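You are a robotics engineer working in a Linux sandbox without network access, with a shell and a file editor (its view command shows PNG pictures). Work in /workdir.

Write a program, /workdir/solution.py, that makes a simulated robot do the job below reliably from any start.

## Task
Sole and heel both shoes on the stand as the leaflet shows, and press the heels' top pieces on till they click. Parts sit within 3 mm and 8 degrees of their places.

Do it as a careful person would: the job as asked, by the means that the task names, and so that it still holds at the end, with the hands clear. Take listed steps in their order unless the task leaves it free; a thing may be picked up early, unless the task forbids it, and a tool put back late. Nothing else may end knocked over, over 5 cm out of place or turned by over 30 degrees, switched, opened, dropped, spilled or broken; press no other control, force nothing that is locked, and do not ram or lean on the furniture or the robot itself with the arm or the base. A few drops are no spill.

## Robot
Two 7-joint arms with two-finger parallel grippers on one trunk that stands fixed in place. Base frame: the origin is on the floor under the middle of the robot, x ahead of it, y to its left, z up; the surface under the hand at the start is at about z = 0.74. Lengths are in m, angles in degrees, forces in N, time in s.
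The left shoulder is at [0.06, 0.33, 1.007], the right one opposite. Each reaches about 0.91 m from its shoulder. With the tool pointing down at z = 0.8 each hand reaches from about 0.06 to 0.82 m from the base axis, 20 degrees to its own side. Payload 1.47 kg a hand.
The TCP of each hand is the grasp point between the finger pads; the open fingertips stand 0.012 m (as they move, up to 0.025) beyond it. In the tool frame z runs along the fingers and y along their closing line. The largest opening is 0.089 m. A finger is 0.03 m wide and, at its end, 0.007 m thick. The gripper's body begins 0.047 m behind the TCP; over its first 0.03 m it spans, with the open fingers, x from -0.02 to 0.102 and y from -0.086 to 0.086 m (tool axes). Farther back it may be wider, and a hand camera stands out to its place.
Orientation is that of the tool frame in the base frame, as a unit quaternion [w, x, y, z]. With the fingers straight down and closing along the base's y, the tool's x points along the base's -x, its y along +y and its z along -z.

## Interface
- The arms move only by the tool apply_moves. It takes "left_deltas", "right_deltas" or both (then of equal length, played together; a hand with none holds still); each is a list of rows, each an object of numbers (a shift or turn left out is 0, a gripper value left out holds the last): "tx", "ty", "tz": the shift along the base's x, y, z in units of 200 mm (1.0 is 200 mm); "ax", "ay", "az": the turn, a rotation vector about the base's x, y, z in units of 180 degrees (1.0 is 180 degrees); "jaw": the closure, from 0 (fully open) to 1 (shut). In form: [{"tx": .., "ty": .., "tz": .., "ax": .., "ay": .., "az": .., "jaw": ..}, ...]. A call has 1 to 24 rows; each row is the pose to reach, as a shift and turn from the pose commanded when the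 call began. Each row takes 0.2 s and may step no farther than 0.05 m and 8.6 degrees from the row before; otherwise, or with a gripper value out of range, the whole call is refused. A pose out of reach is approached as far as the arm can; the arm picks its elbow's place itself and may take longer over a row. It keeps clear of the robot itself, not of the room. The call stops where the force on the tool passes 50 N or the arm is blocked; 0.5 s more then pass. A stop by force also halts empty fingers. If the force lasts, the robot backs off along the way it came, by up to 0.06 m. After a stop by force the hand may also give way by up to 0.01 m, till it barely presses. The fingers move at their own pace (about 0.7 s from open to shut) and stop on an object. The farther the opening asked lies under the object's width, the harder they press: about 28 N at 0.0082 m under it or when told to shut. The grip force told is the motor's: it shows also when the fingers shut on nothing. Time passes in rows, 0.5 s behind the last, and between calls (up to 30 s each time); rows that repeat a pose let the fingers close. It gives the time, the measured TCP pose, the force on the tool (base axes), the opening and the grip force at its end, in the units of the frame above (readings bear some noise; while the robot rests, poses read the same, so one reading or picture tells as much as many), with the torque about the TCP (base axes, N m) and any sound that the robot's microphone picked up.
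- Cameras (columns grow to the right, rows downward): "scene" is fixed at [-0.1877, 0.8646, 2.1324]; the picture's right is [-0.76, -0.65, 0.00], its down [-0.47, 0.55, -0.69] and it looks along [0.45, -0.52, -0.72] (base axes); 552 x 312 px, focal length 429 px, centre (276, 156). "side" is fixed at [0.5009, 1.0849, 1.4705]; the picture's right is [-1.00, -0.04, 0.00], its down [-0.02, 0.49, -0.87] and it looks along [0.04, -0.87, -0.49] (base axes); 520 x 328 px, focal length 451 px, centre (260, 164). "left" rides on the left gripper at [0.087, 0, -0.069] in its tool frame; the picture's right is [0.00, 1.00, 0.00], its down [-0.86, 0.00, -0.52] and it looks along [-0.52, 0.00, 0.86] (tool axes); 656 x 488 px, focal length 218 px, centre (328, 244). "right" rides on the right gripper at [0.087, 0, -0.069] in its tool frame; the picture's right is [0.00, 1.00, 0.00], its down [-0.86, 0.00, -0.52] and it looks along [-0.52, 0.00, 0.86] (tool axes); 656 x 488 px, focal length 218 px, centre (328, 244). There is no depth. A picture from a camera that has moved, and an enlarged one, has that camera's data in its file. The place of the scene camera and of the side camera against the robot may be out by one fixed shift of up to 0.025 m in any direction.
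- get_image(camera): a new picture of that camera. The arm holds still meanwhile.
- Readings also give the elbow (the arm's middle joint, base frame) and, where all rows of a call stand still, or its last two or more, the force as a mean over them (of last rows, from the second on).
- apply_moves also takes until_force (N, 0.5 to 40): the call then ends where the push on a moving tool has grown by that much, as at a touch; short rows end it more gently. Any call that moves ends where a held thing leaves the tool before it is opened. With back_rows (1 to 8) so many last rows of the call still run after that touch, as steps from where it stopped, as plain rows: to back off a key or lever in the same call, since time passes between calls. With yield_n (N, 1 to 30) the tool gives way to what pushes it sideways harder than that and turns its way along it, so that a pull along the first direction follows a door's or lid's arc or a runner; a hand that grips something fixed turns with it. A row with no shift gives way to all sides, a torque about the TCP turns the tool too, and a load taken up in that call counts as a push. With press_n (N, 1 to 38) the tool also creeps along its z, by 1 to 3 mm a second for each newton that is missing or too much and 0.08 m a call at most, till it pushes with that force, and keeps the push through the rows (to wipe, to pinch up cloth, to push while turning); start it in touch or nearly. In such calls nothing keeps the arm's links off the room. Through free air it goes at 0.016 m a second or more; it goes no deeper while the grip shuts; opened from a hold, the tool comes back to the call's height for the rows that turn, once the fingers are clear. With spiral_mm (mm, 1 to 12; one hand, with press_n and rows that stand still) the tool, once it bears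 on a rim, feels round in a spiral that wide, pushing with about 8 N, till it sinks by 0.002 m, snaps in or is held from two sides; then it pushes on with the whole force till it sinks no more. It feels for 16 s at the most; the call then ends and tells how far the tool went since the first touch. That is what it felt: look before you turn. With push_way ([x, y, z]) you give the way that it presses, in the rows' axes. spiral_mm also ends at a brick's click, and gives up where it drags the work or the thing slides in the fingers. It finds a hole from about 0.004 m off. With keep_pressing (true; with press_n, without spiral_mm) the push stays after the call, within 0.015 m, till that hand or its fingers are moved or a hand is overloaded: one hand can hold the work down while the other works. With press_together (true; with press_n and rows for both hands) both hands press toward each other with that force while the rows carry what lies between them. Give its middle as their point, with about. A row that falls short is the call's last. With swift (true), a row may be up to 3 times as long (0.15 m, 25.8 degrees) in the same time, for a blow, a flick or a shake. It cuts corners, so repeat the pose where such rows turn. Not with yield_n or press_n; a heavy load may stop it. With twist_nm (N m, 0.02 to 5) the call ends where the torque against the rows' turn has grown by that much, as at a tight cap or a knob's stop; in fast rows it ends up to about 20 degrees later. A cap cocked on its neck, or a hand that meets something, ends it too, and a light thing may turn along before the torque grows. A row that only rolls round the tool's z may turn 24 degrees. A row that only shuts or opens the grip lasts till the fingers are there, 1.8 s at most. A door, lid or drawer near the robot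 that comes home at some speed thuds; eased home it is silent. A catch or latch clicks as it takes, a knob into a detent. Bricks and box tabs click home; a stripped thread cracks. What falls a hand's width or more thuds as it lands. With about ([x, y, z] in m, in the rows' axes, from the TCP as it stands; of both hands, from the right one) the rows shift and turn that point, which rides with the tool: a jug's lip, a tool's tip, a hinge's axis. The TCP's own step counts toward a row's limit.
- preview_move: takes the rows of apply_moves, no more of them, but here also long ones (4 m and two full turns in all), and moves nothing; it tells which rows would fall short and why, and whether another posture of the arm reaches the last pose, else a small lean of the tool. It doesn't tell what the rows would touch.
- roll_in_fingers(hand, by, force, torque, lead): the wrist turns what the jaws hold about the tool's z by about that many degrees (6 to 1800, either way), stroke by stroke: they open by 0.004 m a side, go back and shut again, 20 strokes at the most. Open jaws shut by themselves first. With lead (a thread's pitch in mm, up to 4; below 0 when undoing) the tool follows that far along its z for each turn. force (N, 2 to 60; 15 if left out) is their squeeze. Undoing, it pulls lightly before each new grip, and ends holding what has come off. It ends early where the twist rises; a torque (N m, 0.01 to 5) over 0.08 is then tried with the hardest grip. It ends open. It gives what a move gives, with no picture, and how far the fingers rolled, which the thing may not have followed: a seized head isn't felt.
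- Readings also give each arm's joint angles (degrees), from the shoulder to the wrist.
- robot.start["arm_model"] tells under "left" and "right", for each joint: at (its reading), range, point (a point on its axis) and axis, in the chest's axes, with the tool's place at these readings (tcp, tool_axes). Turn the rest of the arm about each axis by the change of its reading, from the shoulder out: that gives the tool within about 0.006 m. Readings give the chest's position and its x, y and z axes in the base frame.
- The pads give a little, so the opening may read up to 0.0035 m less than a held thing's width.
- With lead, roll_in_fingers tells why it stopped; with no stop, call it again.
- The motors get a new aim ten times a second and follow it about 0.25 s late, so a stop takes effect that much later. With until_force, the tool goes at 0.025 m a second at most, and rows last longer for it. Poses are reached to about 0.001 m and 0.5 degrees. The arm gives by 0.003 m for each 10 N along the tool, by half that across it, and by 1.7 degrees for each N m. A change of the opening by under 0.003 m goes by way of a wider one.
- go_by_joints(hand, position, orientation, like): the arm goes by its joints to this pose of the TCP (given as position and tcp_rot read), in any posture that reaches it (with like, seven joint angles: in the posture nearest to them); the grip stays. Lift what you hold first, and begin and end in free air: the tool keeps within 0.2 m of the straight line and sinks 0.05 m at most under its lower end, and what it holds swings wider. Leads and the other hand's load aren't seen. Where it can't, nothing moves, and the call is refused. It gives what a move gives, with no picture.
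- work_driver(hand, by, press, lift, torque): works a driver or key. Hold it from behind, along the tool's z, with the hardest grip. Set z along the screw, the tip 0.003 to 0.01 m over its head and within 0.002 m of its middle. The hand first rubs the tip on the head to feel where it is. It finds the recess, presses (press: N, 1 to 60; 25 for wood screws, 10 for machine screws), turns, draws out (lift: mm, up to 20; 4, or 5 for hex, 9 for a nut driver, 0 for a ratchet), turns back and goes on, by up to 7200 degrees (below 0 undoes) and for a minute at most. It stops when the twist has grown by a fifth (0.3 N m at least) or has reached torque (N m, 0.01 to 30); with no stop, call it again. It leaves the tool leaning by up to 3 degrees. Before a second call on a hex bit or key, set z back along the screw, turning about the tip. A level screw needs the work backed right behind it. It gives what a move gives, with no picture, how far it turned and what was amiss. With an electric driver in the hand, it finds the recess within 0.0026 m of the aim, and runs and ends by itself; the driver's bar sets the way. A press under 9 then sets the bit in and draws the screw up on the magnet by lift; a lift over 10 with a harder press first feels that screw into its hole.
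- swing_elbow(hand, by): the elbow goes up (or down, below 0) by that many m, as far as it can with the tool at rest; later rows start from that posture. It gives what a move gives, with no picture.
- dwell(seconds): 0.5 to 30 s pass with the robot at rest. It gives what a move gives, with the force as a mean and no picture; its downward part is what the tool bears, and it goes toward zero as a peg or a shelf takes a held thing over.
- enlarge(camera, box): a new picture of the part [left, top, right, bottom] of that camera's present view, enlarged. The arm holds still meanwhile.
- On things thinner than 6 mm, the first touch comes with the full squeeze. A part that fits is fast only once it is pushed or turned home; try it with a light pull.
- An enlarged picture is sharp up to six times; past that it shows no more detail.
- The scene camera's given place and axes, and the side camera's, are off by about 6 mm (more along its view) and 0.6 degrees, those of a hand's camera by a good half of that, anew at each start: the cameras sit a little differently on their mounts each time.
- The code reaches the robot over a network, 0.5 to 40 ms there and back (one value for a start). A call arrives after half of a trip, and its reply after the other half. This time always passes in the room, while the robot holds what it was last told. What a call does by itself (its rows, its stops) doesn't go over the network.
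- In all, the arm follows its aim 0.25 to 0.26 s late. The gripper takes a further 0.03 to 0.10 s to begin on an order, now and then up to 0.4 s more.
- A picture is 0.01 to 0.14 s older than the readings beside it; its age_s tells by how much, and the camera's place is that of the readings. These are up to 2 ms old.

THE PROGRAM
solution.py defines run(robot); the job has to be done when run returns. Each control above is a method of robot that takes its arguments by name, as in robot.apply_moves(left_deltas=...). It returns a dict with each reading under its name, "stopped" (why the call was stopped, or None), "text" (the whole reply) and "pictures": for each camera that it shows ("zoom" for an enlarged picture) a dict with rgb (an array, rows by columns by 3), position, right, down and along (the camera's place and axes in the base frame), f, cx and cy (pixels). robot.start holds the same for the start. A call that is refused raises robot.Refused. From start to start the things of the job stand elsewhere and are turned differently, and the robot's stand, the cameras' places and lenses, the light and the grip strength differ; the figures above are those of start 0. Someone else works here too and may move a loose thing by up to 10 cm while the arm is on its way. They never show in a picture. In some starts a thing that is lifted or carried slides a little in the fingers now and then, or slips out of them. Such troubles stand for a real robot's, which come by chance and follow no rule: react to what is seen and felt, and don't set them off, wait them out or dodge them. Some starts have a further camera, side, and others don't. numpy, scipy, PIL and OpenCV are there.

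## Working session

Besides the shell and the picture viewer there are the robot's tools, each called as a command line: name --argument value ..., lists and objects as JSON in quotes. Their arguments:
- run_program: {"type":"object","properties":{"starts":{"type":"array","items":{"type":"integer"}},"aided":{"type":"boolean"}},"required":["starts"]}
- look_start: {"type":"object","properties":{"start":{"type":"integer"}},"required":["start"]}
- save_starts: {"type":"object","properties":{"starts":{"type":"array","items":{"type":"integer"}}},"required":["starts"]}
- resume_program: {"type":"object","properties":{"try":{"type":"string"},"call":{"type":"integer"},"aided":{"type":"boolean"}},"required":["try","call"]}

Start 0 reads:
time_s: 0.0
left_position: [0.4486, 0.1144, 1.04]
left_tcp_rot: [0.0, 0.0, 1.0, 0.0]
left_contact_force: [-0.3, -0.2, -1.1]
left_moment: [0.0, -0.02, -0.04]
left_grip_width: 0.089
left_finger_force: 0.1
left_joint angles: [27.2, -6.8, 1.7, 112.4, 0.2, 74.4, -151.1]
left_elbow: [0.0777, 0.3217, 1.3053]
right_position: [0.3751, -0.2712, 1.1323]
right_tcp_rot: [0.0, -0.001, 1.0, 0.0]
right_contact_force: [0.1, 0.2, 0.2]
right_moment: [-0.03, -0.04, 0.02]
right_grip_width: 0.0889
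right_finger_force: 0.0
right_joint angles: [56.9, -35.7, -30.1, 115.9, -17.1, 95.7, -150.0]
right_elbow: [0.008, -0.4571, 1.2717]
chest position: [-0.0002, -0.0002, 1.007]
chest axes: [[1.0, 0.0004, 0.0], [-0.0004, 1.0, 0.0], [0.0, 0.0, 1.0]]
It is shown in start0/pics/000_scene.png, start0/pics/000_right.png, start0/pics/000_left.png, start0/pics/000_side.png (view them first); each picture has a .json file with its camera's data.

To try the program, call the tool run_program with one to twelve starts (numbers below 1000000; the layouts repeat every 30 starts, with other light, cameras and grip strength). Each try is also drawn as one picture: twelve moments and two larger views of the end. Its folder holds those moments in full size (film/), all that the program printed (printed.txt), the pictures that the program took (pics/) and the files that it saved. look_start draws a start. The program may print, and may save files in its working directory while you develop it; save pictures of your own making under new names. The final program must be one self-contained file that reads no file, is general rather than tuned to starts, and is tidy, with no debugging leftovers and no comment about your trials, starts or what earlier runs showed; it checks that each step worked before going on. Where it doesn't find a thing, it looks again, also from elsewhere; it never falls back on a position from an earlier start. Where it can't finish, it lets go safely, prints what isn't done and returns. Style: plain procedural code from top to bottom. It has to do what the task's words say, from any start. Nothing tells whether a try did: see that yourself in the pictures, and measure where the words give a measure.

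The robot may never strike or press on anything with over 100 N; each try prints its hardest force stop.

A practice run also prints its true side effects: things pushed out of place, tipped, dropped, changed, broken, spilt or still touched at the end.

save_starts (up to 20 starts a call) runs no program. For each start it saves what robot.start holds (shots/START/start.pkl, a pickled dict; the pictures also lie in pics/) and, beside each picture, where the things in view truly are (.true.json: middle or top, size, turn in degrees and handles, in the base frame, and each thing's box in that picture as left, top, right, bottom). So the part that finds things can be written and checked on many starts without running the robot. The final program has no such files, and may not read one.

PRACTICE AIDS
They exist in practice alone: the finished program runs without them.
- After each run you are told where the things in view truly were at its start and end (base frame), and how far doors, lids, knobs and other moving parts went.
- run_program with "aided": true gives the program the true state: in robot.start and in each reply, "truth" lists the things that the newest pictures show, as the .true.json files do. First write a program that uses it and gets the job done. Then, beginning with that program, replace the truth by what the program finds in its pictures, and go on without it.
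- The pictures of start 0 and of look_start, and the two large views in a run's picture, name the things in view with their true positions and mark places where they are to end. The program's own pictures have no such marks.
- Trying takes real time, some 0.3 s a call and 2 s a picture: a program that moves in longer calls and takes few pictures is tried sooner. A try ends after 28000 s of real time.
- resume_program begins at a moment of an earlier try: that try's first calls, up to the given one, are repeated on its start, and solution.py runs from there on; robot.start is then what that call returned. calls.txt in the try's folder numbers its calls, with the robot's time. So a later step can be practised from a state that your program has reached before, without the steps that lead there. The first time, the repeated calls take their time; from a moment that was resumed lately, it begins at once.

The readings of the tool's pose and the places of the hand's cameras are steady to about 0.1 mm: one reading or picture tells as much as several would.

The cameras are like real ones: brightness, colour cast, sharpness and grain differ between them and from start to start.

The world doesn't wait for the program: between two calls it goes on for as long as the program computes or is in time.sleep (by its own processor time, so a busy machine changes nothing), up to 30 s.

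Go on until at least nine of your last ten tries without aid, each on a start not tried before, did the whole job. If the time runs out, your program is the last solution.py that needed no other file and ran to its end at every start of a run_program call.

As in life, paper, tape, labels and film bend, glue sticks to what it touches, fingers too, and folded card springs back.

```bash
cd /workdir; ls -laR . | head -60; cat start0/pics/*.json; nproc; free -g
```

```text
.:
total 16
drwxr-xr-x  4 agent agent 4096 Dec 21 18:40 .
drwxr-xr-x 22 root  root  4096 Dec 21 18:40 ..
drwxr-xr-x  2 agent agent 4096 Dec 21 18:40 pics
drwxr-xr-x  3 agent agent 4096 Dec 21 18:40 start0

./pics:
total 8
drwxr-xr-x 2 agent agent 4096 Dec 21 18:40 .
drwxr-xr-x 4 agent agent 4096 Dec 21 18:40 ..

./start0:
total 12
drwxr-xr-x 3 agent agent 4096 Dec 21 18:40 .
drwxr-xr-x 4 agent agent 4096 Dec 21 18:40 ..
drwxr-xr-x 2 agent agent 4096 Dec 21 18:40 pics

./start0/pics:
total 1352
drwxr-xr-x 2 agent agent   4096 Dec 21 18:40 .
drwxr-xr-x 3 agent agent   4096 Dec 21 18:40 ..
-rw-r--r-- 1 agent agent    195 Jan  1  1970 000_left.json
-rw-r--r-- 1 agent agent 430399 Jan  1  1970 000_left.png
-rw-r--r-- 1 agent agent    189 Jan  1  1970 000_right.json
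-rw-r--r-- 1 agent agent 402129 Jan  1  1970 000_right.png
-rw-r--r-- 1 agent agent    198 Jan  1  1970 000_scene.json
-rw-r--r-- 1 agent agent 252792 Jan  1  1970 000_scene.png
-rw-r--r-- 1 agent agent    198 Jan  1  1970 000_side.json
-rw-r--r-- 1 agent agent 266098 Jan  1  1970 000_side.png
{"position": [0.3616, 0.1142, 1.1086], "right": [-0.0006, 1.0, 0.0004], "down": [0.8557, 0.0004, 0.5174], "along": [0.5174, 0.0006, -0.8557], "f": 218.0, "cx": 328.0, "cy": 244.0, "age_s": 0.033}{"position": [0.2877, -0.2712, 1.202], "right": [-0.0009, 1.0, 0.0], "down": [0.856, 0.0007, 0.5169], "along": [0.5169, 0.0004, -0.856], "f": 218.0, "cx": 328.0, "cy": 244.0, "age_s": 0.04}{"position": [-0.1877, 0.8646, 2.1324], "right": [-0.7566, -0.6538, 0.0], "down": [-0.4727, 0.547, -0.6909], "along": [0.4517, -0.5228, -0.723], "f": 428.6, "cx": 276.0, "cy": 156.0, "age_s": 0.116}{"position": [0.5009, 1.0849, 1.4705], "right": [-0.999, -0.0442, 0.0], "down": [-0.0217, 0.4904, -0.8713], "along": [0.0386, -0.8704, -0.4908], "f": 450.6, "cx": 260.0, "cy": 164.0, "age_s": 0.126}2
               total        used        free      shared  buff/cache   available
Mem:               3           0           3           0           0           3
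Swap:              0           0           0
```

View /workdir/start0/pics/000_scene.png

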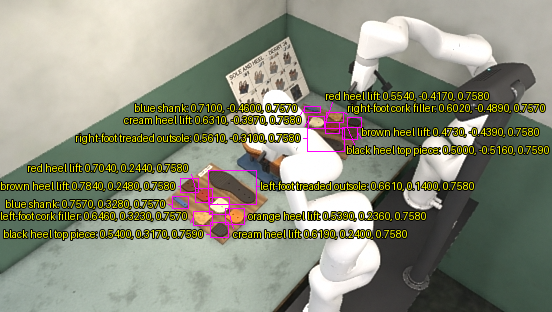

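View /workdir/start0/pics/000_right.png

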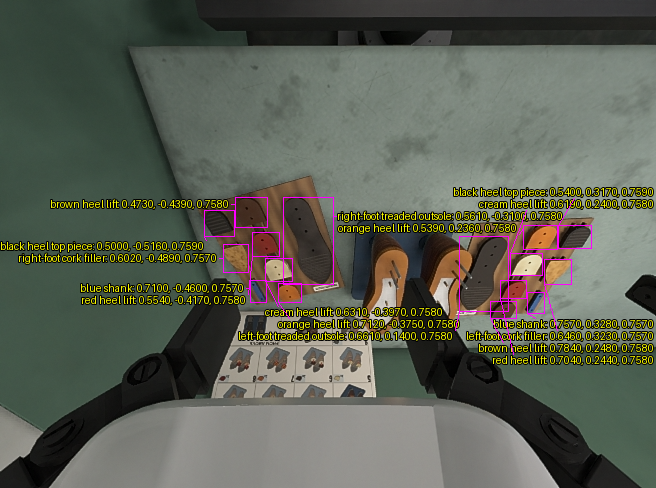

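View /workdir/start0/pics/000_left.png

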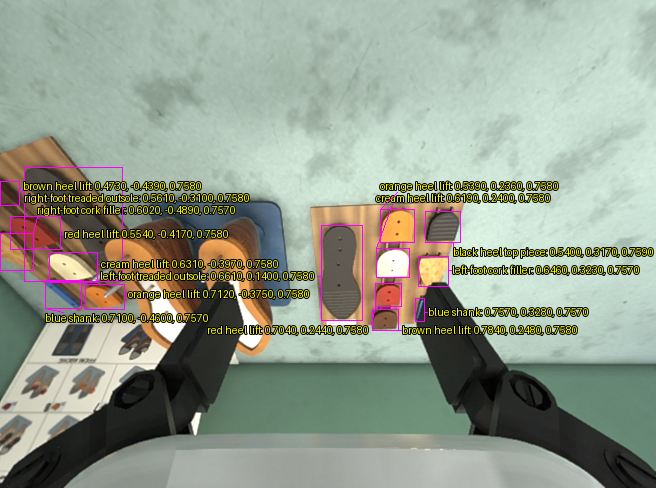

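View /workdir/start0/pics/000_side.png

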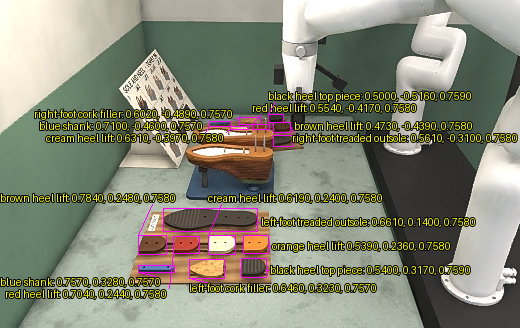

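save_starts --starts '[0,1,2,3,4,5,6,7,8,9,10,11,12,13,14,15,16,17,18,19]'

```text
shots/0: start.pkl, pics/000_scene.true.json, pics/000_right.true.json, pics/000_left.true.json, pics/000_side.true.json
shots/1: start.pkl, pics/000_scene.true.json, pics/000_right.true.json, pics/000_left.true.json, pics/000_side.true.json
shots/2: start.pkl, pics/000_scene.true.json, pics/000_right.true.json, pics/000_left.true.json, pics/000_side.true.json
shots/3: start.pkl, pics/000_scene.true.json, pics/000_right.true.json, pics/000_left.true.json, pics/000_side.true.json
shots/4: start.pkl, pics/000_scene.true.json, pics/000_right.true.json, pics/000_left.true.json, pics/000_side.true.json
shots/5: start.pkl, pics/000_scene.true.json, pics/000_right.true.json, pics/000_left.true.json, pics/000_side.true.json
shots/6: start.pkl, pics/000_scene.true.json, pics/000_right.true.json, pics/000_left.true.json, pics/000_side.true.json
shots/7: start.pkl, pics/000_scene.true.json, pics/000_right.true.json, pics/000_left.true.json, pics/000_side.true.json
shots/8: start.pkl, pics/000_scene.true.json, pics/000_right.true.json, pics/000_left.true.json, pics/000_side.true.json
shots/9: start.pkl, pics/000_scene.true.json, pics/000_right.true.json, pics/000_left.true.json, pics/000_side.true.json
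shots/10: start.pkl, pics/000_scene.true.json, pics/000_right.true.json, pics/000_left.true.json, pics/000_side.true.json
shots/11: start.pkl, pics/000_scene.true.json, pics/000_right.true.json, pics/000_left.true.json, pics/000_side.true.json
shots/12: start.pkl, pics/000_scene.true.json, pics/000_right.true.json, pics/000_left.true.json, pics/000_side.true.json
shots/13: start.pkl, pics/000_scene.true.json, pics/000_right.true.json, pics/000_left.true.json, pics/000_side.true.json
shots/14: start.pkl, pics/000_scene.true.json, pics/000_right.true.json, pics/000_left.true.json, pics/000_side.true.json
shots/15: start.pkl, pics/000_scene.true.json, pics/000_right.true.json, pics/000_left.true.json, pics/000_side.true.json
shots/16: start.pkl, pics/000_scene.true.json, pics/000_right.true.json, pics/000_left.true.json, pics/000_side.true.json
shots/17: start.pkl, pics/000_scene.true.json, pics/000_right.true.json, pics/000_left.true.json, pics/000_side.true.json
shots/18: start.pkl, pics/000_scene.true.json, pics/000_right.true.json, pics/000_left.true.json, pics/000_side.true.json
shots/19: start.pkl, pics/000_scene.true.json, pics/000_right.true.json, pics/000_left.true.json, pics/000_side.true.json
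```

```bash
cd /workdir; ls -R shots | head -40; ls pics | head -20; python3 -V; python3 -c "import cv2, scipy, numpy; print(cv2.__version__, scipy.__version__, numpy.__version__)"; pip list 2>/dev/null
```

```text
shots:
0
1
10
11
12
13
14
15
16
17
18
19
2
3
4
5
6
7
8
9

shots/0:
pics
start.pkl

shots/0/pics:
000_left.json
000_left.png
000_left.true.json
000_right.json
000_right.png
000_right.true.json
000_scene.json
000_scene.png
000_scene.true.json
000_side.json
000_side.png
000_side.true.json

Python 3.13.15
4.12.0 1.16.1 2.3.5
```

save_starts --starts '[20,21,22,23,24,25,26,27,28,29]'

```text
shots/20: start.pkl, pics/000_scene.true.json, pics/000_right.true.json, pics/000_left.true.json, pics/000_side.true.json
shots/21: start.pkl, pics/000_scene.true.json, pics/000_right.true.json, pics/000_left.true.json, pics/000_side.true.json
shots/22: start.pkl, pics/000_scene.true.json, pics/000_right.true.json, pics/000_left.true.json, pics/000_side.true.json
shots/23: start.pkl, pics/000_scene.true.json, pics/000_right.true.json, pics/000_left.true.json, pics/000_side.true.json
shots/24: start.pkl, pics/000_scene.true.json, pics/000_right.true.json, pics/000_left.true.json, pics/000_side.true.json
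shots/25: start.pkl, pics/000_scene.true.json, pics/000_right.true.json, pics/000_left.true.json, pics/000_side.true.json
shots/26: start.pkl, pics/000_scene.true.json, pics/000_right.true.json, pics/000_left.true.json, pics/000_side.true.json
shots/27: start.pkl, pics/000_scene.true.json, pics/000_right.true.json, pics/000_left.true.json, pics/000_side.true.json
shots/28: start.pkl, pics/000_scene.true.json, pics/000_right.true.json, pics/000_left.true.json, pics/000_side.true.json
shots/29: start.pkl, pics/000_scene.true.json, pics/000_right.true.json, pics/000_left.true.json, pics/000_side.true.json
```

```bash
cd /workdir; cat shots/0/pics/000_left.true.json; echo; python3 -c "
import pickle
d=pickle.load(open('shots/0/start.pkl','rb'))
for k,v in d.items():
    if k=='pictures':
        for c,p in v.items(): print(c,{a:(b.shape if a=='rgb' else b) for a,b in p.items()})
    else: print(k,':',v)
"
```

```text
{"time_s": 0.0, "things": [{"name": "blue shank", "centre": [0.71, -0.46, 0.757], "size": [0.078, 0.015, 0.006], "yaw": 15.0, "tilt": 0, "foot_top_z": [0.754, 0.76], "box": [45, 280, 81, 308]}, {"name": "right-foot cork filler", "centre": [0.602, -0.489, 0.757], "size": [0.077, 0.056, 0.006], "yaw": 15.0, "tilt": 0, "foot_top_z": [0.754, 0.76], "box": [0, 233, 33, 270]}, {"name": "right-foot treaded outsole", "centre": [0.561, -0.31, 0.758], "size": [0.244, 0.088, 0.008], "yaw": 15.0, "tilt": 0, "foot_top_z": [0.754, 0.762], "box": [24, 167, 122, 281]}, {"name": "cream heel lift", "centre": [0.631, -0.397, 0.758], "size": [0.062, 0.06, 0.009], "yaw": 15.0, "tilt": 0, "foot_top_z": [0.754, 0.763], "box": [49, 252, 97, 282]}, {"name": "brown heel lift", "centre": [0.473, -0.439, 0.758], "size": [0.061, 0.058, 0.009], "yaw": 15.0, "tilt": 0, "foot_top_z": [0.754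, 0.763], "box": [0, 181, 19, 205]}, {"name": "orange heel lift", "centre": [0.712, -0.375, 0.758], "size": [0.059, 0.055, 0.009], "yaw": 15.0, "tilt": 0, "foot_top_z": [0.754, 0.763], "box": [85, 284, 124, 309]}, {"name": "red heel lift", "centre": [0.554, -0.417, 0.758], "size": [0.057, 0.052, 0.009], "yaw": 15.0, "tilt": 0, "foot_top_z": [0.754, 0.763], "box": [10, 216, 60, 249]}, {"name": "blue shank", "centre": [0.757, 0.328, 0.757], "size": [0.078, 0.015, 0.006], "yaw": 3.0, "tilt": 0, "foot_top_z": [0.754, 0.76], "box": [415, 298, 424, 321]}, {"name": "left-foot cork filler", "centre": [0.646, 0.323, 0.757], "size": [0.077, 0.056, 0.006], "yaw": 3.0, "tilt": 0, "foot_top_z": [0.754, 0.76], "box": [418, 256, 448, 286]}, {"name": "left-foot treaded outsole", "centre": [0.661, 0.14, 0.758], "size": [0.244, 0.088, 0.008], "yaw": 3.0, "tilt": 0, "foot_top_z": [0.754, 0.762], "box": [321, 225, 362, 320]}, {"name": "cream heel lift", "centre": [0.619, 0.24, 0.758], "size": [0.062, 0.06, 0.009], "yaw": 3.0, "tilt": 0, "foot_top_z": [0.754, 0.763], "box": [376, 248, 409, 277]}, {"name": "brown heel lift", "centre": [0.784, 0.248, 0.758], "size": [0.061, 0.058, 0.009], "yaw": 3.0, "tilt": 0, "foot_top_z": [0.754, 0.763], "box": [372, 309, 398, 330]}, {"name": "orange heel lift", "centre": [0.539, 0.236, 0.758], "size": [0.059, 0.055, 0.009], "yaw": 3.0, "tilt": 0, "foot_top_z": [0.754, 0.763], "box": [380, 209, 414, 242]}, {"name": "red heel lift", "centre": [0.704, 0.244, 0.758], "size": [0.057, 0.052, 0.009], "yaw": 3.0, "tilt": 0, "foot_top_z": [0.754, 0.763], "box": [375, 283, 401, 306]}, {"name": "black heel top piece", "centre": [0.5, -0.516, 0.759], "size": [0.055, 0.05, 0.01], "yaw": 15.0, "tilt": 0, "foot_top_z": [0.754, 0.763]}, {"name": "black heel top piece", "centre":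 [0.54, 0.317, 0.759], "size": [0.055, 0.05, 0.01], "yaw": 3.0, "tilt": 0, "foot_top_z": [0.754, 0.763], "box": [425, 211, 460, 242]}]}
stopped : None
text : time_s: 0.0
left_position: [0.4486, 0.1144, 1.04]
left_tcp_rot: [0.0, 0.0, 1.0, 0.0]
left_contact_force: [-0.3, -0.2, -1.1]
left_moment: [0.0, -0.02, -0.04]
left_grip_width: 0.089
left_finger_force: 0.1
left_joint angles: [27.2, -6.8, 1.7, 112.4, 0.2, 74.4, -151.1]
left_elbow: [0.0777, 0.3217, 1.3053]
right_position: [0.3751, -0.2712, 1.1323]
right_tcp_rot: [0.0, -0.001, 1.0, 0.0]
right_contact_force: [0.1, 0.2, 0.2]
right_moment: [-0.03, -0.04, 0.02]
right_grip_width: 0.0889
right_finger_force: 0.0
right_joint angles: [56.9, -35.7, -30.1, 115.9, -17.1, 95.7, -150.0]
right_elbow: [0.008, -0.4571, 1.2717]
chest position: [-0.0002, -0.0002, 1.007]
chest axes: [[1.0, 0.0004, 0.0], [-0.0004, 1.0, 0.0], [0.0, 0.0, 1.0]]
time_s : 0.0
left_position : [0.4486, 0.1144, 1.04]
left_tcp_rot : [0.0, 0.0, 1.0, 0.0]
left_contact_force : [-0.3, -0.2, -1.1]
left_moment : [0.0, -0.02, -0.04]
left_grip_width : 0.089
left_finger_force : 0.1
left_joint angles : [27.2, -6.8, 1.7, 112.4, 0.2, 74.4, -151.1]
left_elbow : [0.0777, 0.3217, 1.3053]
right_position : [0.3751, -0.2712, 1.1323]
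right_tcp_rot : [0.0, -0.001, 1.0, 0.0]
right_contact_force : [0.1, 0.2, 0.2]
right_moment : [-0.03, -0.04, 0.02]
right_grip_width : 0.0889
right_finger_force : 0.0
right_joint angles : [56.9, -35.7, -30.1, 115.9, -17.1, 95.7, -150.0]
right_elbow : [0.008, -0.4571, 1.2717]
chest position : [-0.0002, -0.0002, 1.007]
chest axes : [[1.0, 0.0004, 0.0], [-0.0004, 1.0, 0.0], [0.0, 0.0, 1.0]]
scene {'position': array([-0.1877,  0.8646,  2.1324]), 'right': array([-0.7566, -0.6538,  0.    ]), 'down': array([-0.4727,  0.547 , -0.6909]), 'along': array([ 0.4517, -0.5228, -0.723 ]), 'f': 428.6, 'cx': 276.0, 'cy': 156.0, 'age_s': 0.116, 'rgb': (312, 552, 3)}
right {'position': array([ 0.2877, -0.2712,  1.202 ]), 'right': array([-9.e-04,  1.e+00,  0.e+00]), 'down': array([8.560e-01, 7.000e-04, 5.169e-01]), 'along': array([ 5.169e-01,  4.000e-04, -8.560e-01]), 'f': 218.0, 'cx': 328.0, 'cy': 244.0, 'age_s': 0.04, 'rgb': (488, 656, 3)}
left {'position': array([0.3616, 0.1142, 1.1086]), 'right': array([-6.e-04,  1.e+00,  4.e-04]), 'down': array([8.557e-01, 4.000e-04, 5.174e-01]), 'along': array([ 5.174e-01,  6.000e-04, -8.557e-01]), 'f': 218.0, 'cx': 328.0, 'cy': 244.0, 'age_s': 0.033, 'rgb': (488, 656, 3)}
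side {'position': array([0.5009, 1.0849, 1.4705]), 'right': array([-0.999 , -0.0442,  0.    ]), 'down': array([-0.0217,  0.4904, -0.8713]), 'along': array([ 0.0386, -0.8704, -0.4908]), 'f': 450.6, 'cx': 260.0, 'cy': 164.0, 'age_s': 0.126, 'rgb': (328, 520, 3)}
arm_model : {'left': {'at': [27.21, -6.76, 1.73, 112.38, 0.21, 74.38, -151.11], 'range': [[-175.0, 175.0], [-116.0, 118.0], [-175.0, 175.0], [-3.0, 181.0], [-175.0, 175.0], [-95.0, 178.0], [-175.0, 175.0]], 'point': [[0.06, 0.33, 0.0], [0.06, 0.33, 0.0], [0.0293, 0.3458, 0.291], [0.0749, 0.3205, 0.2971], [0.3819, 0.1509, 0.2796], [0.3819, 0.1509, 0.2796], [0.4485, 0.1142, 0.1826]], 'axis': [[0.0, 0.0, -1.0], [0.4573, 0.8893, 0.0], [0.1047, -0.0538, -0.993], [0.4838, 0.8752, 0.0036], [-0.8433, 0.4651, 0.2693], [0.4829, 0.8757, 0.0], [0.0, -0.0001, 1.0]], 'slides': [False, False, False, False, False, False, False], 'tcp': [0.4485, 0.1142, 0.0328], 'tool_axes': [[-1.0, -0.0003, 0.0], [-0.0003, 1.0, 0.0001], [0.0, 0.0001, -1.0]]}, 'right': {'at': [56.93, -35.68, -30.05, 115.95, -17.07, 95.68, -150.01], 'range': [[-175.0, 175.0], [-116.0, 118.0], [-175.0, 175.0], [-3.0, 181.0], [-175.0, 175.0], [-95.0, 178.0], [-175.0, 175.0]], 'point': [[0.06, -0.33, 0.0], [0.06, -0.33, 0.0], [-0.0333, -0.4732, 0.238], [0.0089, -0.4566, 0.2645], [0.3091, -0.3095, 0.372], [0.3091, -0.3095, 0.372], [0.3749, -0.2715, 0.275]], 'axis': [[0.0, 0.0, 1.0], [-0.838, 0.5457, 0.0], [-0.3183, -0.4888, 0.8123], [-0.5033, 0.8132, 0.2921], [0.8616, 0.4978, 0.0986], [-0.5003, 0.8659, 0.0], [-0.0002, -0.0001, -1.0]], 'slides': [False, False, False, False, False, False, False], 'tcp': [0.3748, -0.2715, 0.1252], 'tool_axes': [[-1.0, -0.0005, 0.0003], [-0.0005, 1.0, -0.0001], [-0.0002, -0.0001, -1.0]]}}
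```

```bash
cd /workdir; mkdir -p v; cat > mont.py <<'E'
import pickle,cv2,numpy as np,sys
def load(s): return pickle.load(open(f'shots/{s}/start.pkl','rb'))
if __name__=='__main__':
    for g in range(3):
        ims=[]
        for s in range(g*10,g*10+10):
            im=load(s)['pictures']['scene']['rgb'][:,:,::-1].copy()
            cv2.putText(im,str(s),(5,20),0,0.7,(0,255,255),2)
            ims.append(cv2.resize(im,(552,312)))
        ims+= [ims[0]*0]*2
        cv2.imwrite(f'v/scene{g}.png',np.vstack([np.hstack(ims[i*3:i*3+3]) for i in range(4)]))
E
python3 mont.py; python3 -c "
from mont import *
import json
for s in range(30):
    d=load(s); print(s,list(d['pictures']),[p['rgb'].shape[:2] for p in d['pictures'].values()],d['left_position'],d['right_position'],d['left_tcp_rot'],d['right_tcp_rot'],d['chest position'],d['pictures']['left']['f'])
"
```

```text
0 ['scene', 'right', 'left', 'side'] [(312, 552), (488, 656), (488, 656), (328, 520)] [0.4486, 0.1144, 1.04] [0.3751, -0.2712, 1.1323] [0.0, 0.0, 1.0, 0.0] [0.0, -0.001, 1.0, 0.0] [-0.0002, -0.0002, 1.007] 218.0
1 ['scene', 'right', 'left', 'side'] [(312, 552), (488, 656), (488, 656), (328, 520)] [0.3543, 0.1667, 1.1434] [0.4278, -0.1766, 1.0517] [0.0, 0.0, 1.0, 0.0] [0.0, 0.0, 1.0, 0.0] [-0.0002, 0.0, 1.007] 218.0
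2 ['scene', 'right', 'left', 'side'] [(312, 552), (488, 656), (488, 656), (328, 520)] [0.4277, 0.1764, 1.0616] [0.4362, -0.1544, 1.0497] [0.0, 0.0, 1.0, 0.0] [0.0, 0.0, 1.0, 0.0] [0.0001, -0.0, 1.0072] 218.0
3 ['scene', 'right', 'left', 'side'] [(312, 552), (488, 656), (488, 656), (328, 520)] [0.3412, 0.1923, 1.1246] [0.4291, -0.1736, 1.0524] [0.0, 0.0, 1.0, 0.0] [0.0, 0.0, 1.0, 0.0] [0.0, -0.0, 1.007] 218.0
4 ['scene', 'right', 'left', 'side'] [(312, 552), (488, 656), (488, 656), (328, 520)] [0.3865, 0.0629, 1.1326] [0.3788, -0.266, 1.1226] [0.0, 0.0, 1.0, 0.0] [0.0, 0.0, 1.0, 0.0] [-0.0, 0.0001, 1.0071] 218.0
5 ['scene', 'right', 'left', 'side'] [(312, 552), (488, 656), (488, 656), (328, 520)] [0.3774, 0.1036, 1.0853] [0.4013, -0.2302, 1.0821] [0.0, 0.0, 1.0, 0.0] [0.0, -0.001, 1.0, 0.0] [0.0, 0.0001, 1.0069] 218.0
6 ['scene', 'right', 'left', 'side'] [(312, 552), (488, 656), (488, 656), (328, 520)] [0.395, 0.5494, 1.1274] [0.3961, -0.2388, 1.0474] [0.0, 0.0, 1.0, 0.0] [0.001, 0.0, 1.0, 0.0] [-0.0, 0.0002, 1.0069] 218.0
7 ['scene', 'right', 'left', 'side'] [(312, 552), (488, 656), (488, 656), (328, 520)] [0.3714, 0.1246, 1.1019] [0.4216, -0.1904, 1.0414] [0.0, 0.0, 1.0, 0.0] [0.0, -0.001, 1.0, 0.0] [0.0001, 0.0001, 1.0069] 218.0
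8 ['scene', 'right', 'left', 'side'] [(312, 552), (488, 656), (488, 656), (328, 520)] [0.3723, 0.1216, 1.0988] [0.4275, -0.1776, 1.056] [0.0, 0.0, 1.0, 0.0] [0.0, 0.0, 1.0, 0.0] [0.0002, -0.0001, 1.007] 218.0
9 ['scene', 'right', 'left', 'side'] [(312, 552), (488, 656), (488, 656), (328, 520)] [0.4686, 0.2522, 1.0943] [0.3535, -0.1684, 1.1461] [0.0, -0.001, 1.0, 0.0] [0.0, 0.0, 1.0, 0.0] [-0.0, -0.0, 1.007] 218.0
10 ['scene', 'right', 'left', 'side'] [(312, 552), (488, 656), (488, 656), (328, 520)] [0.3694, 0.1297, 1.1441] [0.3338, -0.2045, 1.1422] [0.0, 0.0, 1.0, 0.0] [0.0, 0.0, 1.0, 0.0] [0.0001, 0.0001, 1.0071] 218.0
11 ['scene', 'right', 'left', 'side'] [(312, 552), (488, 656), (488, 656), (328, 520)] [0.3744, 0.1149, 1.119] [0.3499, -0.1759, 1.1487] [0.0, 0.0, 1.0, 0.0] [0.0, 0.0, 1.0, 0.0] [-0.0, -0.0003, 1.007] 218.0
12 ['scene', 'right', 'left', 'side'] [(312, 552), (488, 656), (488, 656), (328, 520)] [0.4243, 0.184, 1.0521] [0.3738, -0.1166, 1.093] [0.0, 0.0, 1.0, 0.0] [0.0, 0.0, 1.0, 0.0] [0.0002, 0.0, 1.0071] 218.0
13 ['scene', 'right', 'left', 'side'] [(312, 552), (488, 656), (488, 656), (328, 520)] [0.4238, 0.1863, 1.0682] [0.3749, -0.1134, 1.1295] [0.0, 0.0, 1.0, 0.0] [0.0, 0.0, 1.0, 0.0] [0.0001, -0.0001, 1.007] 218.0
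14 ['scene', 'right', 'left', 'side'] [(312, 552), (488, 656), (488, 656), (328, 520)] [0.3637, 0.145, 1.1413] [0.3914, -0.2468, 1.111] [0.0, 0.0, 1.0, 0.0] [0.0, 0.0, 1.0, 0.0] [0.0001, -0.0001, 1.007] 218.0
15 ['scene', 'right', 'left', 'side'] [(312, 552), (488, 656), (488, 656), (328, 520)] [0.4391, 0.1464, 1.066] [0.3485, -0.1786, 1.1212] [0.0, 0.0, 1.0, 0.0] [0.0, 0.0, 1.0, 0.0] [0.0, 0.0001, 1.007] 218.0
16 ['scene', 'right', 'left', 'side'] [(312, 552), (488, 656), (488, 656), (328, 520)] [0.4161, 0.203, 1.0746] [0.4318, -0.1666, 1.0563] [0.0, 0.0, 1.0, 0.0] [0.0, 0.0, 1.0, 0.0] [0.0, 0.0001, 1.007] 218.0
17 ['scene', 'right', 'left', 'side'] [(312, 552), (488, 656), (488, 656), (328, 520)] [0.4576, 0.659, 1.1119] [0.3626, -0.1478, 1.0807] [0.0, 0.0, 1.0, 0.0] [0.0, 0.0, 1.0, 0.0] [-0.0, 0.0002, 1.0071] 218.0
18 ['scene', 'right', 'left', 'side'] [(312, 552), (488, 656), (488, 656), (328, 520)] [0.36, 0.1538, 1.1288] [0.3626, -0.1474, 1.085] [0.0, 0.0, 1.0, 0.0] [0.0, 0.0, 1.0, 0.0] [0.0001, -0.0, 1.007] 218.0
19 ['scene', 'right', 'left', 'side'] [(312, 552), (488, 656), (488, 656), (328, 520)] [0.3743, 0.5779, 1.0984] [0.3986, -0.2352, 1.0649] [0.0, 0.0, 1.0, 0.0] [0.0, 0.0, 1.0, 0.0] [-0.0001, 0.0001, 1.0072] 218.0
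20 ['scene', 'right', 'left', 'side'] [(312, 552), (488, 656), (488, 656), (328, 520)] [0.3671, 0.135, 1.0932] [0.3622, -0.1492, 1.1055] [0.0, 0.0, 1.0, 0.0] [0.0, 0.0, 1.0, 0.0] [0.0, -0.0001, 1.0069] 218.0
21 ['scene', 'right', 'left', 'side'] [(312, 552), (488, 656), (488, 656), (328, 520)] [0.3505, 0.6055, 1.1226] [0.3741, -0.1158, 1.0663] [0.0, 0.0, 1.0, 0.0] [0.0, 0.0, 1.0, 0.0] [-0.0001, -0.0001, 1.007] 218.0
22 ['scene', 'right', 'left', 'side'] [(312, 552), (488, 656), (488, 656), (328, 520)] [0.3532, 0.6026, 1.1146] [0.4133, -0.208, 1.0834] [0.0, 0.0, 1.0, 0.0] [0.0, 0.0, 1.0, 0.0] [0.0002, 0.0, 1.007] 218.0
23 ['scene', 'right', 'left', 'side'] [(312, 552), (488, 656), (488, 656), (328, 520)] [0.4666, 0.6483, 1.1264] [0.353, -0.1697, 1.1303] [0.0, 0.0, 1.0, 0.0] [0.0, 0.0, 1.0, 0.0] [-0.0002, 0.0, 1.0071] 218.0
24 ['scene', 'right', 'left', 'side'] [(312, 552), (488, 656), (488, 656), (328, 520)] [0.3774, 0.1044, 1.1388] [0.4126, -0.2094, 1.0773] [0.0, -0.001, 1.0, 0.0] [0.0, 0.0, 1.0, 0.0] [0.0001, -0.0, 1.0072] 218.0
25 ['scene', 'right', 'left', 'side'] [(312, 552), (488, 656), (488, 656), (328, 520)] [0.432, 0.1663, 1.0722] [0.4247, -0.1841, 1.0405] [0.0, 0.0, 1.0, 0.0] [0.0, 0.0, 1.0, 0.0] [0.0002, -0.0, 1.0069] 218.0
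26 ['scene', 'right', 'left', 'side'] [(312, 552), (488, 656), (488, 656), (328, 520)] [0.3701, 0.1278, 1.1264] [0.3885, -0.2514, 1.0907] [0.0, 0.0, 1.0, 0.0] [0.0, 0.0, 1.0, 0.0] [0.0002, -0.0, 1.0071] 218.0
27 ['scene', 'right', 'left', 'side'] [(312, 552), (488, 656), (488, 656), (328, 520)] [0.3667, 0.1377, 1.0981] [0.3595, -0.1552, 1.1119] [0.0, 0.0, 1.0, 0.0] [0.0, 0.0, 1.0, 0.0] [0.0003, -0.0001, 1.007] 218.0
28 ['scene', 'right', 'left', 'side'] [(312, 552), (488, 656), (488, 656), (328, 520)] [0.3807, 0.0921, 1.0987] [0.3598, -0.1551, 1.1042] [0.0, 0.0, 1.0, 0.0] [0.0, 0.0, 1.0, 0.0] [-0.0, 0.0001, 1.0071] 218.0
29 ['scene', 'right', 'left', 'side'] [(312, 552), (488, 656), (488, 656), (328, 520)] [0.3802, 0.0938, 1.0583] [0.3936, -0.2429, 1.1149] [0.0, 0.0, 1.0, 0.0] [0.0, -0.001, 1.0, 0.0] [-0.0001, 0.0002, 1.007] 218.0
```

View /workdir/v/scene0.png

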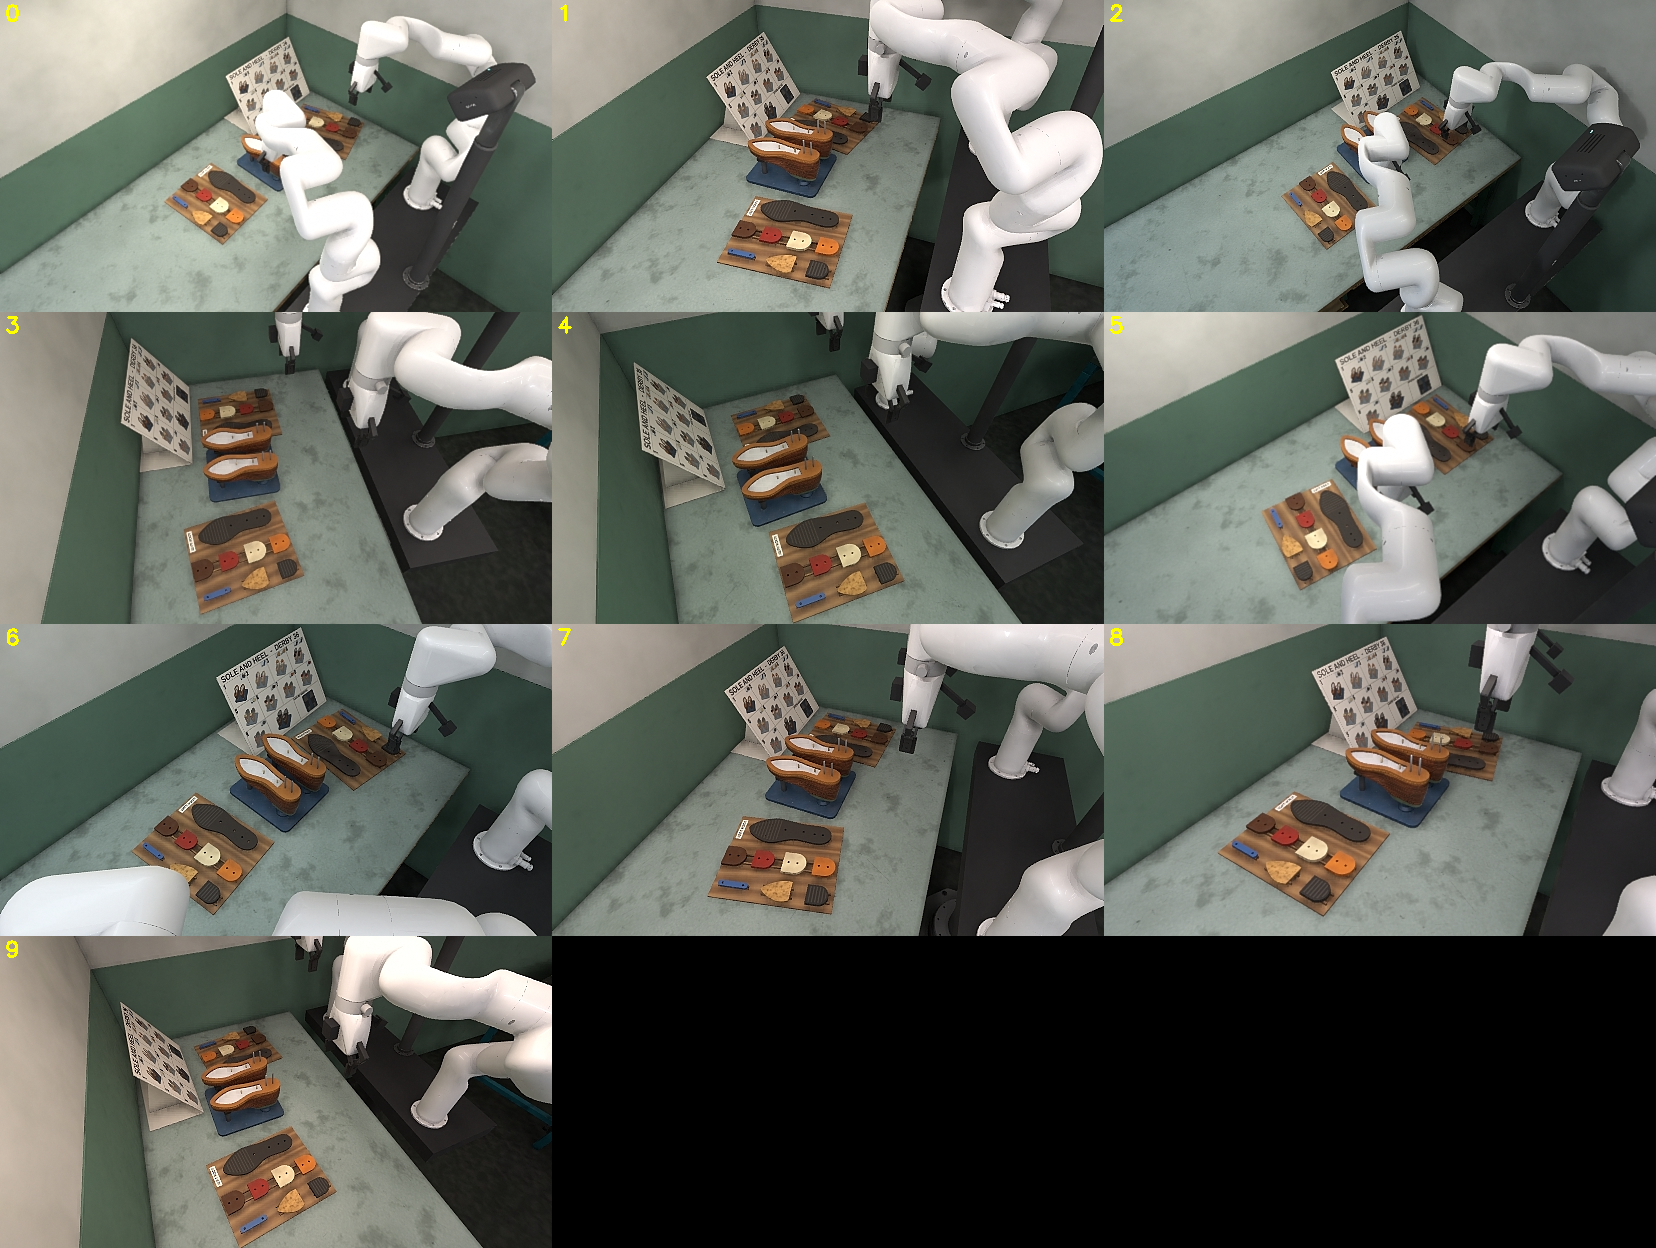

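```bash
cd /workdir; python3 -c "
import json,glob
for s in range(30):
    T={}
    for f in glob.glob(f'shots/{s}/pics/*.true.json'):
        for t in json.load(open(f))['things']:
            T[(t['name'],tuple(t['centre']))]=t
    L=sorted(T.values(),key=lambda t:(t['centre'][1]>0,t['name']))
    if s<3:
        for t in L: print('   ',t['name'],t['centre'],t['size'],t['yaw'],t['foot_top_z'])
    print(s,len(L),[(t['name'][:5],t['centre'],t['yaw']) for t in L if 'outsole' in t['name']], ''.join(t['name'][0] for t in sorted([t for t in L if 'lift' in t['name']],key=lambda t:(t['centre'][1]>0,t['centre'][0]))), sorted(set(t['yaw'] for t in L)))
"
```

```text
    black heel top piece [0.5, -0.516, 0.759] [0.055, 0.05, 0.01] 15.0 [0.754, 0.763]
    blue shank [0.71, -0.46, 0.757] [0.078, 0.015, 0.006] 15.0 [0.754, 0.76]
    brown heel lift [0.473, -0.439, 0.758] [0.061, 0.058, 0.009] 15.0 [0.754, 0.763]
    cream heel lift [0.631, -0.397, 0.758] [0.062, 0.06, 0.009] 15.0 [0.754, 0.763]
    orange heel lift [0.712, -0.375, 0.758] [0.059, 0.055, 0.009] 15.0 [0.754, 0.763]
    red heel lift [0.554, -0.417, 0.758] [0.057, 0.052, 0.009] 15.0 [0.754, 0.763]
    right-foot cork filler [0.602, -0.489, 0.757] [0.077, 0.056, 0.006] 15.0 [0.754, 0.76]
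    right-foot treaded outsole [0.561, -0.31, 0.758] [0.244, 0.088, 0.008] 15.0 [0.754, 0.762]
    black heel top piece [0.54, 0.317, 0.759] [0.055, 0.05, 0.01] 3.0 [0.754, 0.763]
    blue shank [0.757, 0.328, 0.757] [0.078, 0.015, 0.006] 3.0 [0.754, 0.76]
    brown heel lift [0.784, 0.248, 0.758] [0.061, 0.058, 0.009] 3.0 [0.754, 0.763]
    cream heel lift [0.619, 0.24, 0.758] [0.062, 0.06, 0.009] 3.0 [0.754, 0.763]
    left-foot cork filler [0.646, 0.323, 0.757] [0.077, 0.056, 0.006] 3.0 [0.754, 0.76]
    left-foot treaded outsole [0.661, 0.14, 0.758] [0.244, 0.088, 0.008] 3.0 [0.754, 0.762]
    orange heel lift [0.539, 0.236, 0.758] [0.059, 0.055, 0.009] 3.0 [0.754, 0.763]
    red heel lift [0.704, 0.244, 0.758] [0.057, 0.052, 0.009] 3.0 [0.754, 0.763]
0 16 [('right', [0.561, -0.31, 0.758], 15.0), ('left-', [0.661, 0.14, 0.758], 3.0)] brcoocrb [3.0, 15.0]
    black heel top piece [0.513, -0.359, 0.759] [0.055, 0.05, 0.01] -12.0 [0.754, 0.763]
    blue shank [0.726, -0.405, 0.757] [0.078, 0.015, 0.006] -12.0 [0.754, 0.76]
    brown heel lift [0.525, -0.278, 0.758] [0.061, 0.058, 0.009] -12.0 [0.754, 0.763]
    cream heel lift [0.685, -0.313, 0.758] [0.062, 0.06, 0.009] -12.0 [0.754, 0.763]
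    orange heel lift [0.767, -0.331, 0.758] [0.059, 0.055, 0.009] -12.0 [0.754, 0.763]
    red heel lift [0.607, -0.296, 0.758] [0.057, 0.052, 0.009] -12.0 [0.754, 0.763]
    right-foot cork filler [0.617, -0.382, 0.757] [0.077, 0.056, 0.006] -12.0 [0.754, 0.76]
    right-foot treaded outsole [0.663, -0.204, 0.758] [0.244, 0.088, 0.008] -12.0 [0.754, 0.762]
    black heel top piece [0.434, 0.392, 0.759] [0.055, 0.05, 0.01] 5.0 [0.754, 0.763]
    blue shank [0.651, 0.411, 0.757] [0.078, 0.015, 0.006] 5.0 [0.754, 0.76]
    brown heel lift [0.681, 0.332, 0.758] [0.061, 0.058, 0.009] 5.0 [0.754, 0.763]
    cream heel lift [0.516, 0.318, 0.758] [0.062, 0.06, 0.009] 5.0 [0.754, 0.763]
    left-foot cork filler [0.54, 0.402, 0.757] [0.077, 0.056, 0.006] 5.0 [0.754, 0.76]
    left-foot treaded outsole [0.562, 0.22, 0.758] [0.244, 0.088, 0.008] 5.0 [0.754, 0.762]
    orange heel lift [0.437, 0.311, 0.758] [0.059, 0.055, 0.009] 5.0 [0.754, 0.763]
    red heel lift [0.601, 0.325, 0.758] [0.057, 0.052, 0.009] 5.0 [0.754, 0.763]
1 16 [('right', [0.663, -0.204, 0.758], -12.0), ('left-', [0.562, 0.22, 0.758], 5.0)] brcoocrb [-12.0, 5.0]
    black heel top piece [0.567, -0.386, 0.759] [0.055, 0.05, 0.01] 6.0 [0.754, 0.763]
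    blue shank [0.783, -0.364, 0.757] [0.078, 0.015, 0.006] 6.0 [0.754, 0.76]
    brown heel lift [0.553, -0.306, 0.758] [0.061, 0.058, 0.009] 6.0 [0.754, 0.763]
    cream heel lift [0.715, -0.289, 0.758] [0.062, 0.06, 0.009] 6.0 [0.754, 0.763]
    orange heel lift [0.798, -0.281, 0.758] [0.059, 0.055, 0.009] 6.0 [0.754, 0.763]
    red heel lift [0.636, -0.297, 0.758] [0.057, 0.052, 0.009] 6.0 [0.754, 0.763]
    right-foot cork filler [0.672, -0.375, 0.757] [0.077, 0.056, 0.006] 6.0 [0.754, 0.76]
    right-foot treaded outsole [0.66, -0.193, 0.758] [0.244, 0.088, 0.008] 6.0 [0.754, 0.762]
    black heel top piece [0.509, 0.401, 0.759] [0.055, 0.05, 0.01] 2.0 [0.754, 0.763]
    blue shank [0.727, 0.41, 0.757] [0.078, 0.015, 0.006] 2.0 [0.754, 0.76]
    brown heel lift [0.753, 0.33, 0.758] [0.061, 0.058, 0.009] 2.0 [0.754, 0.763]
    cream heel lift [0.588, 0.324, 0.758] [0.062, 0.06, 0.009] 2.0 [0.754, 0.763]
    left-foot cork filler [0.615, 0.406, 0.757] [0.077, 0.056, 0.006] 2.0 [0.754, 0.76]
    left-foot treaded outsole [0.629, 0.224, 0.758] [0.244, 0.088, 0.008] 2.0 [0.754, 0.762]
    orange heel lift [0.508, 0.32, 0.758] [0.059, 0.055, 0.009] 2.0 [0.754, 0.763]
    red heel lift [0.673, 0.327, 0.758] [0.057, 0.052, 0.009] 2.0 [0.754, 0.763]
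2 16 [('right', [0.66, -0.193, 0.758], 6.0), ('left-', [0.629, 0.224, 0.758], 2.0)] brcoocrb [2.0, 6.0]
3 16 [('right', [0.6, -0.171, 0.758], 1.0), ('left-', [0.672, 0.234, 0.758], 9.0)] brcoocrb [1.0, 9.0]
4 16 [('right', [0.533, -0.283, 0.758], 1.0), ('left-', [0.552, 0.122, 0.758], -4.0)] brcoocrb [-4.0, 1.0]
5 16 [('right', [0.665, -0.305, 0.758], 0.0), ('left-', [0.601, 0.142, 0.758], -9.0)] brcoocrb [-9.0, 0.0]
6 16 [('right', [0.635, -0.319, 0.758], -10.0), ('left-', [0.705, 0.136, 0.758], 5.0)] brcoocrb [-10.0, 5.0]
7 16 [('right', [0.651, -0.216, 0.758], -3.0), ('left-', [0.648, 0.231, 0.758], 13.0)] brcoocrb [-3.0, 13.0]
8 16 [('right', [0.559, -0.195, 0.758], 11.0), ('left-', [0.7, 0.228, 0.758], 1.0)] brcoocrb [1.0, 11.0]
9 16 [('right', [0.59, -0.192, 0.758], 7.0), ('left-', [0.699, 0.247, 0.758], 6.0)] brcoocrb [6.0, 7.0]
10 16 [('right', [0.588, -0.263, 0.758], -6.0), ('left-', [0.561, 0.179, 0.758], 3.0)] brcoocrb [-6.0, 3.0]
11 16 [('right', [0.58, -0.211, 0.758], -15.0), ('left-', [0.633, 0.249, 0.758], 11.0)] brcoocrb [-15.0, 11.0]
12 16 [('right', [0.604, -0.181, 0.758], -4.0), ('left-', [0.524, 0.208, 0.758], -2.0)] brcoocrb [-4.0, -2.0]
13 16 [('right', [0.523, -0.207, 0.758], -14.0), ('left-', [0.581, 0.251, 0.758], -4.0)] brcoocrb [-14.0, -4.0]
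14 16 [('right', [0.617, -0.252, 0.758], 0.0), ('left-', [0.732, 0.167, 0.758], 5.0)] brcoocrb [0.0, 5.0]
15 16 [('right', [0.647, -0.187, 0.758], 0.0), ('left-', [0.605, 0.221, 0.758], 10.0)] brcoocrb [0.0, 10.0]
16 16 [('right', [0.651, -0.199, 0.758], -12.0), ('left-', [0.62, 0.226, 0.758], -3.0)] brcoocrb [-12.0, -3.0]
17 16 [('right', [0.631, -0.228, 0.758], 1.0), ('left-', [0.728, 0.189, 0.758], 5.0)] brcoocrb [1.0, 5.0]
18 16 [('right', [0.662, -0.265, 0.758], -7.0), ('left-', [0.623, 0.204, 0.758], 6.0)] brcoocrb [-7.0, 6.0]
19 16 [('right', [0.614, -0.275, 0.758], -4.0), ('left-', [0.686, 0.2, 0.758], -1.0)] brcoocrb [-4.0, -1.0]
20 16 [('right', [0.569, -0.191, 0.758], 1.0), ('left-', [0.644, 0.245, 0.758], 10.0)] brcoocrb [1.0, 10.0]
21 16 [('right', [0.591, -0.185, 0.758], -3.0), ('left-', [0.705, 0.248, 0.758], 13.0)] brcoocrb [-3.0, 13.0]
22 16 [('right', [0.638, -0.208, 0.758], -16.0), ('left-', [0.682, 0.229, 0.758], -11.0)] brcoocrb [-16.0, -11.0]
23 16 [('right', [0.541, -0.227, 0.758], 2.0), ('left-', [0.677, 0.155, 0.758], 2.0)] brcoocrb [2.0]
24 16 [('right', [0.587, -0.243, 0.758], 8.0), ('left-', [0.706, 0.198, 0.758], 11.0)] brcoocrb [8.0, 11.0]
25 16 [('right', [0.587, -0.211, 0.758], -11.0), ('left-', [0.717, 0.238, 0.758], 1.0)] brcoocrb [-11.0, 1.0]
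26 16 [('right', [0.616, -0.256, 0.758], -7.0), ('left-', [0.639, 0.182, 0.758], -7.0)] brcoocrb [-7.0]
27 16 [('right', [0.59, -0.215, 0.758], -8.0), ('left-', [0.585, 0.228, 0.758], -5.0)] brcoocrb [-8.0, -5.0]
28 16 [('right', [0.592, -0.239, 0.758], 6.0), ('left-', [0.662, 0.148, 0.758], 0.0)] brcoocrb [0.0, 6.0]
29 16 [('right', [0.524, -0.319, 0.758], 1.0), ('left-', [0.539, 0.134, 0.758], 8.0)] brcoocrb [1.0, 8.0]
```

look_start --start 6

```text
time_s: 0.0
left_position: [0.395, 0.5494, 1.1274]
left_tcp_rot: [0.0, 0.0, 1.0, 0.0]
left_contact_force: [0.5, -0.5, -0.4]
left_moment: [0.0, -0.02, -0.01]
left_grip_width: 0.089
left_finger_force: 0.0
left_joint angles: [-54.0, -14.7, 17.4, 105.1, 4.4, 89.0, 142.8]
left_elbow: [0.0557, 0.2988, 1.3051]
right_position: [0.3961, -0.2388, 1.0474]
right_tcp_rot: [0.001, 0.0, 1.0, 0.0]
right_contact_force: [-0.1, -0.2, 0.0]
right_moment: [-0.04, -0.02, -0.01]
right_grip_width: 0.089
right_finger_force: 0.1
right_joint angles: [65.1, -34.6, -38.0, 127.4, -20.7, 81.7, -144.5]
right_elbow: [0.0341, -0.4625, 1.27]
chest position: [-0.0, 0.0002, 1.0069]
chest axes: [[1.0, 0.0004, 0.0], [-0.0004, 1.0, 0.0], [0.0, 0.0, 1.0]]
pictures: runs/003_start6/pics/000_scene.png, runs/003_start6/pics/000_right.png, runs/003_start6/pics/000_left.png, runs/003_start6/pics/000_side.png
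```

```bash
cd /workdir; cat > solution.py <<'E'
import numpy as np, pickle
from scipy.spatial.transform import Rotation as Rot
def quat(q): return Rot.from_quat([q[1],q[2],q[3],q[0]])
DOWN=quat([0,0,1,0])
def ori(yaw=0,pitch=0,roll=0): return Rot.from_euler('z',yaw,degrees=True)*Rot.from_euler('y',pitch,degrees=True)*Rot.from_euler('x',roll,degrees=True)*DOWN
def run(robot):
    st={'r':robot.start}
    def go(h,p,R,jaw=None):
        r=st['r']; p0=np.array(r[h+'_position']); R0=quat(r[h+'_tcp_rot'])
        d=np.array(p)-p0; w=(R*R0.inv()).as_rotvec(degrees=True)
        n=int(max(np.linalg.norm(d)/0.04,np.linalg.norm(w)/7))+1
        rows=[]
        for i in range(1,n+1):
            a=d*i/n/0.2; b=w*i/n/180
            rows.append(dict(tx=a[0],ty=a[1],tz=a[2],ax=b[0],ay=b[1],az=b[2]))
            if jaw is not None: rows[-1]['jaw']=jaw
        st['r']=robot.apply_moves(**{h+'_deltas':rows})
        print(st['r']['stopped'],st['r'][h+'_position'],list(st['r'].get('pictures',{})))
    print(robot.enlarge(camera='scene',box=[205,0,335,110])['text'])
    print(robot.enlarge(camera='side',box=[90,20,350,220])['text'])
    go('right',[0.66,-0.22,1.0],ori(0,-25))
    print(st['r']['text'])
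    print(robot.get_image(camera='right')['text'])
    robot.enlarge(camera='right',box=[220,170,436,330])
    go('right',[0.72,-0.24,1.0],ori(0,-10))
    robot.get_image(camera='right')
    go('right',[0.62,-0.40,0.92],ori(0,0))
    robot.get_image(camera='right')
    go('right',[0.45,-0.40,1.05],ori(0,0))
    go('left',[0.62,0.0,0.98],ori(0,0))
    robot.get_image(camera='left')
    go('left',[0.70,0.22,0.92],ori(0,0))
    robot.get_image(camera='left')
E
```

```text
(no output)
```

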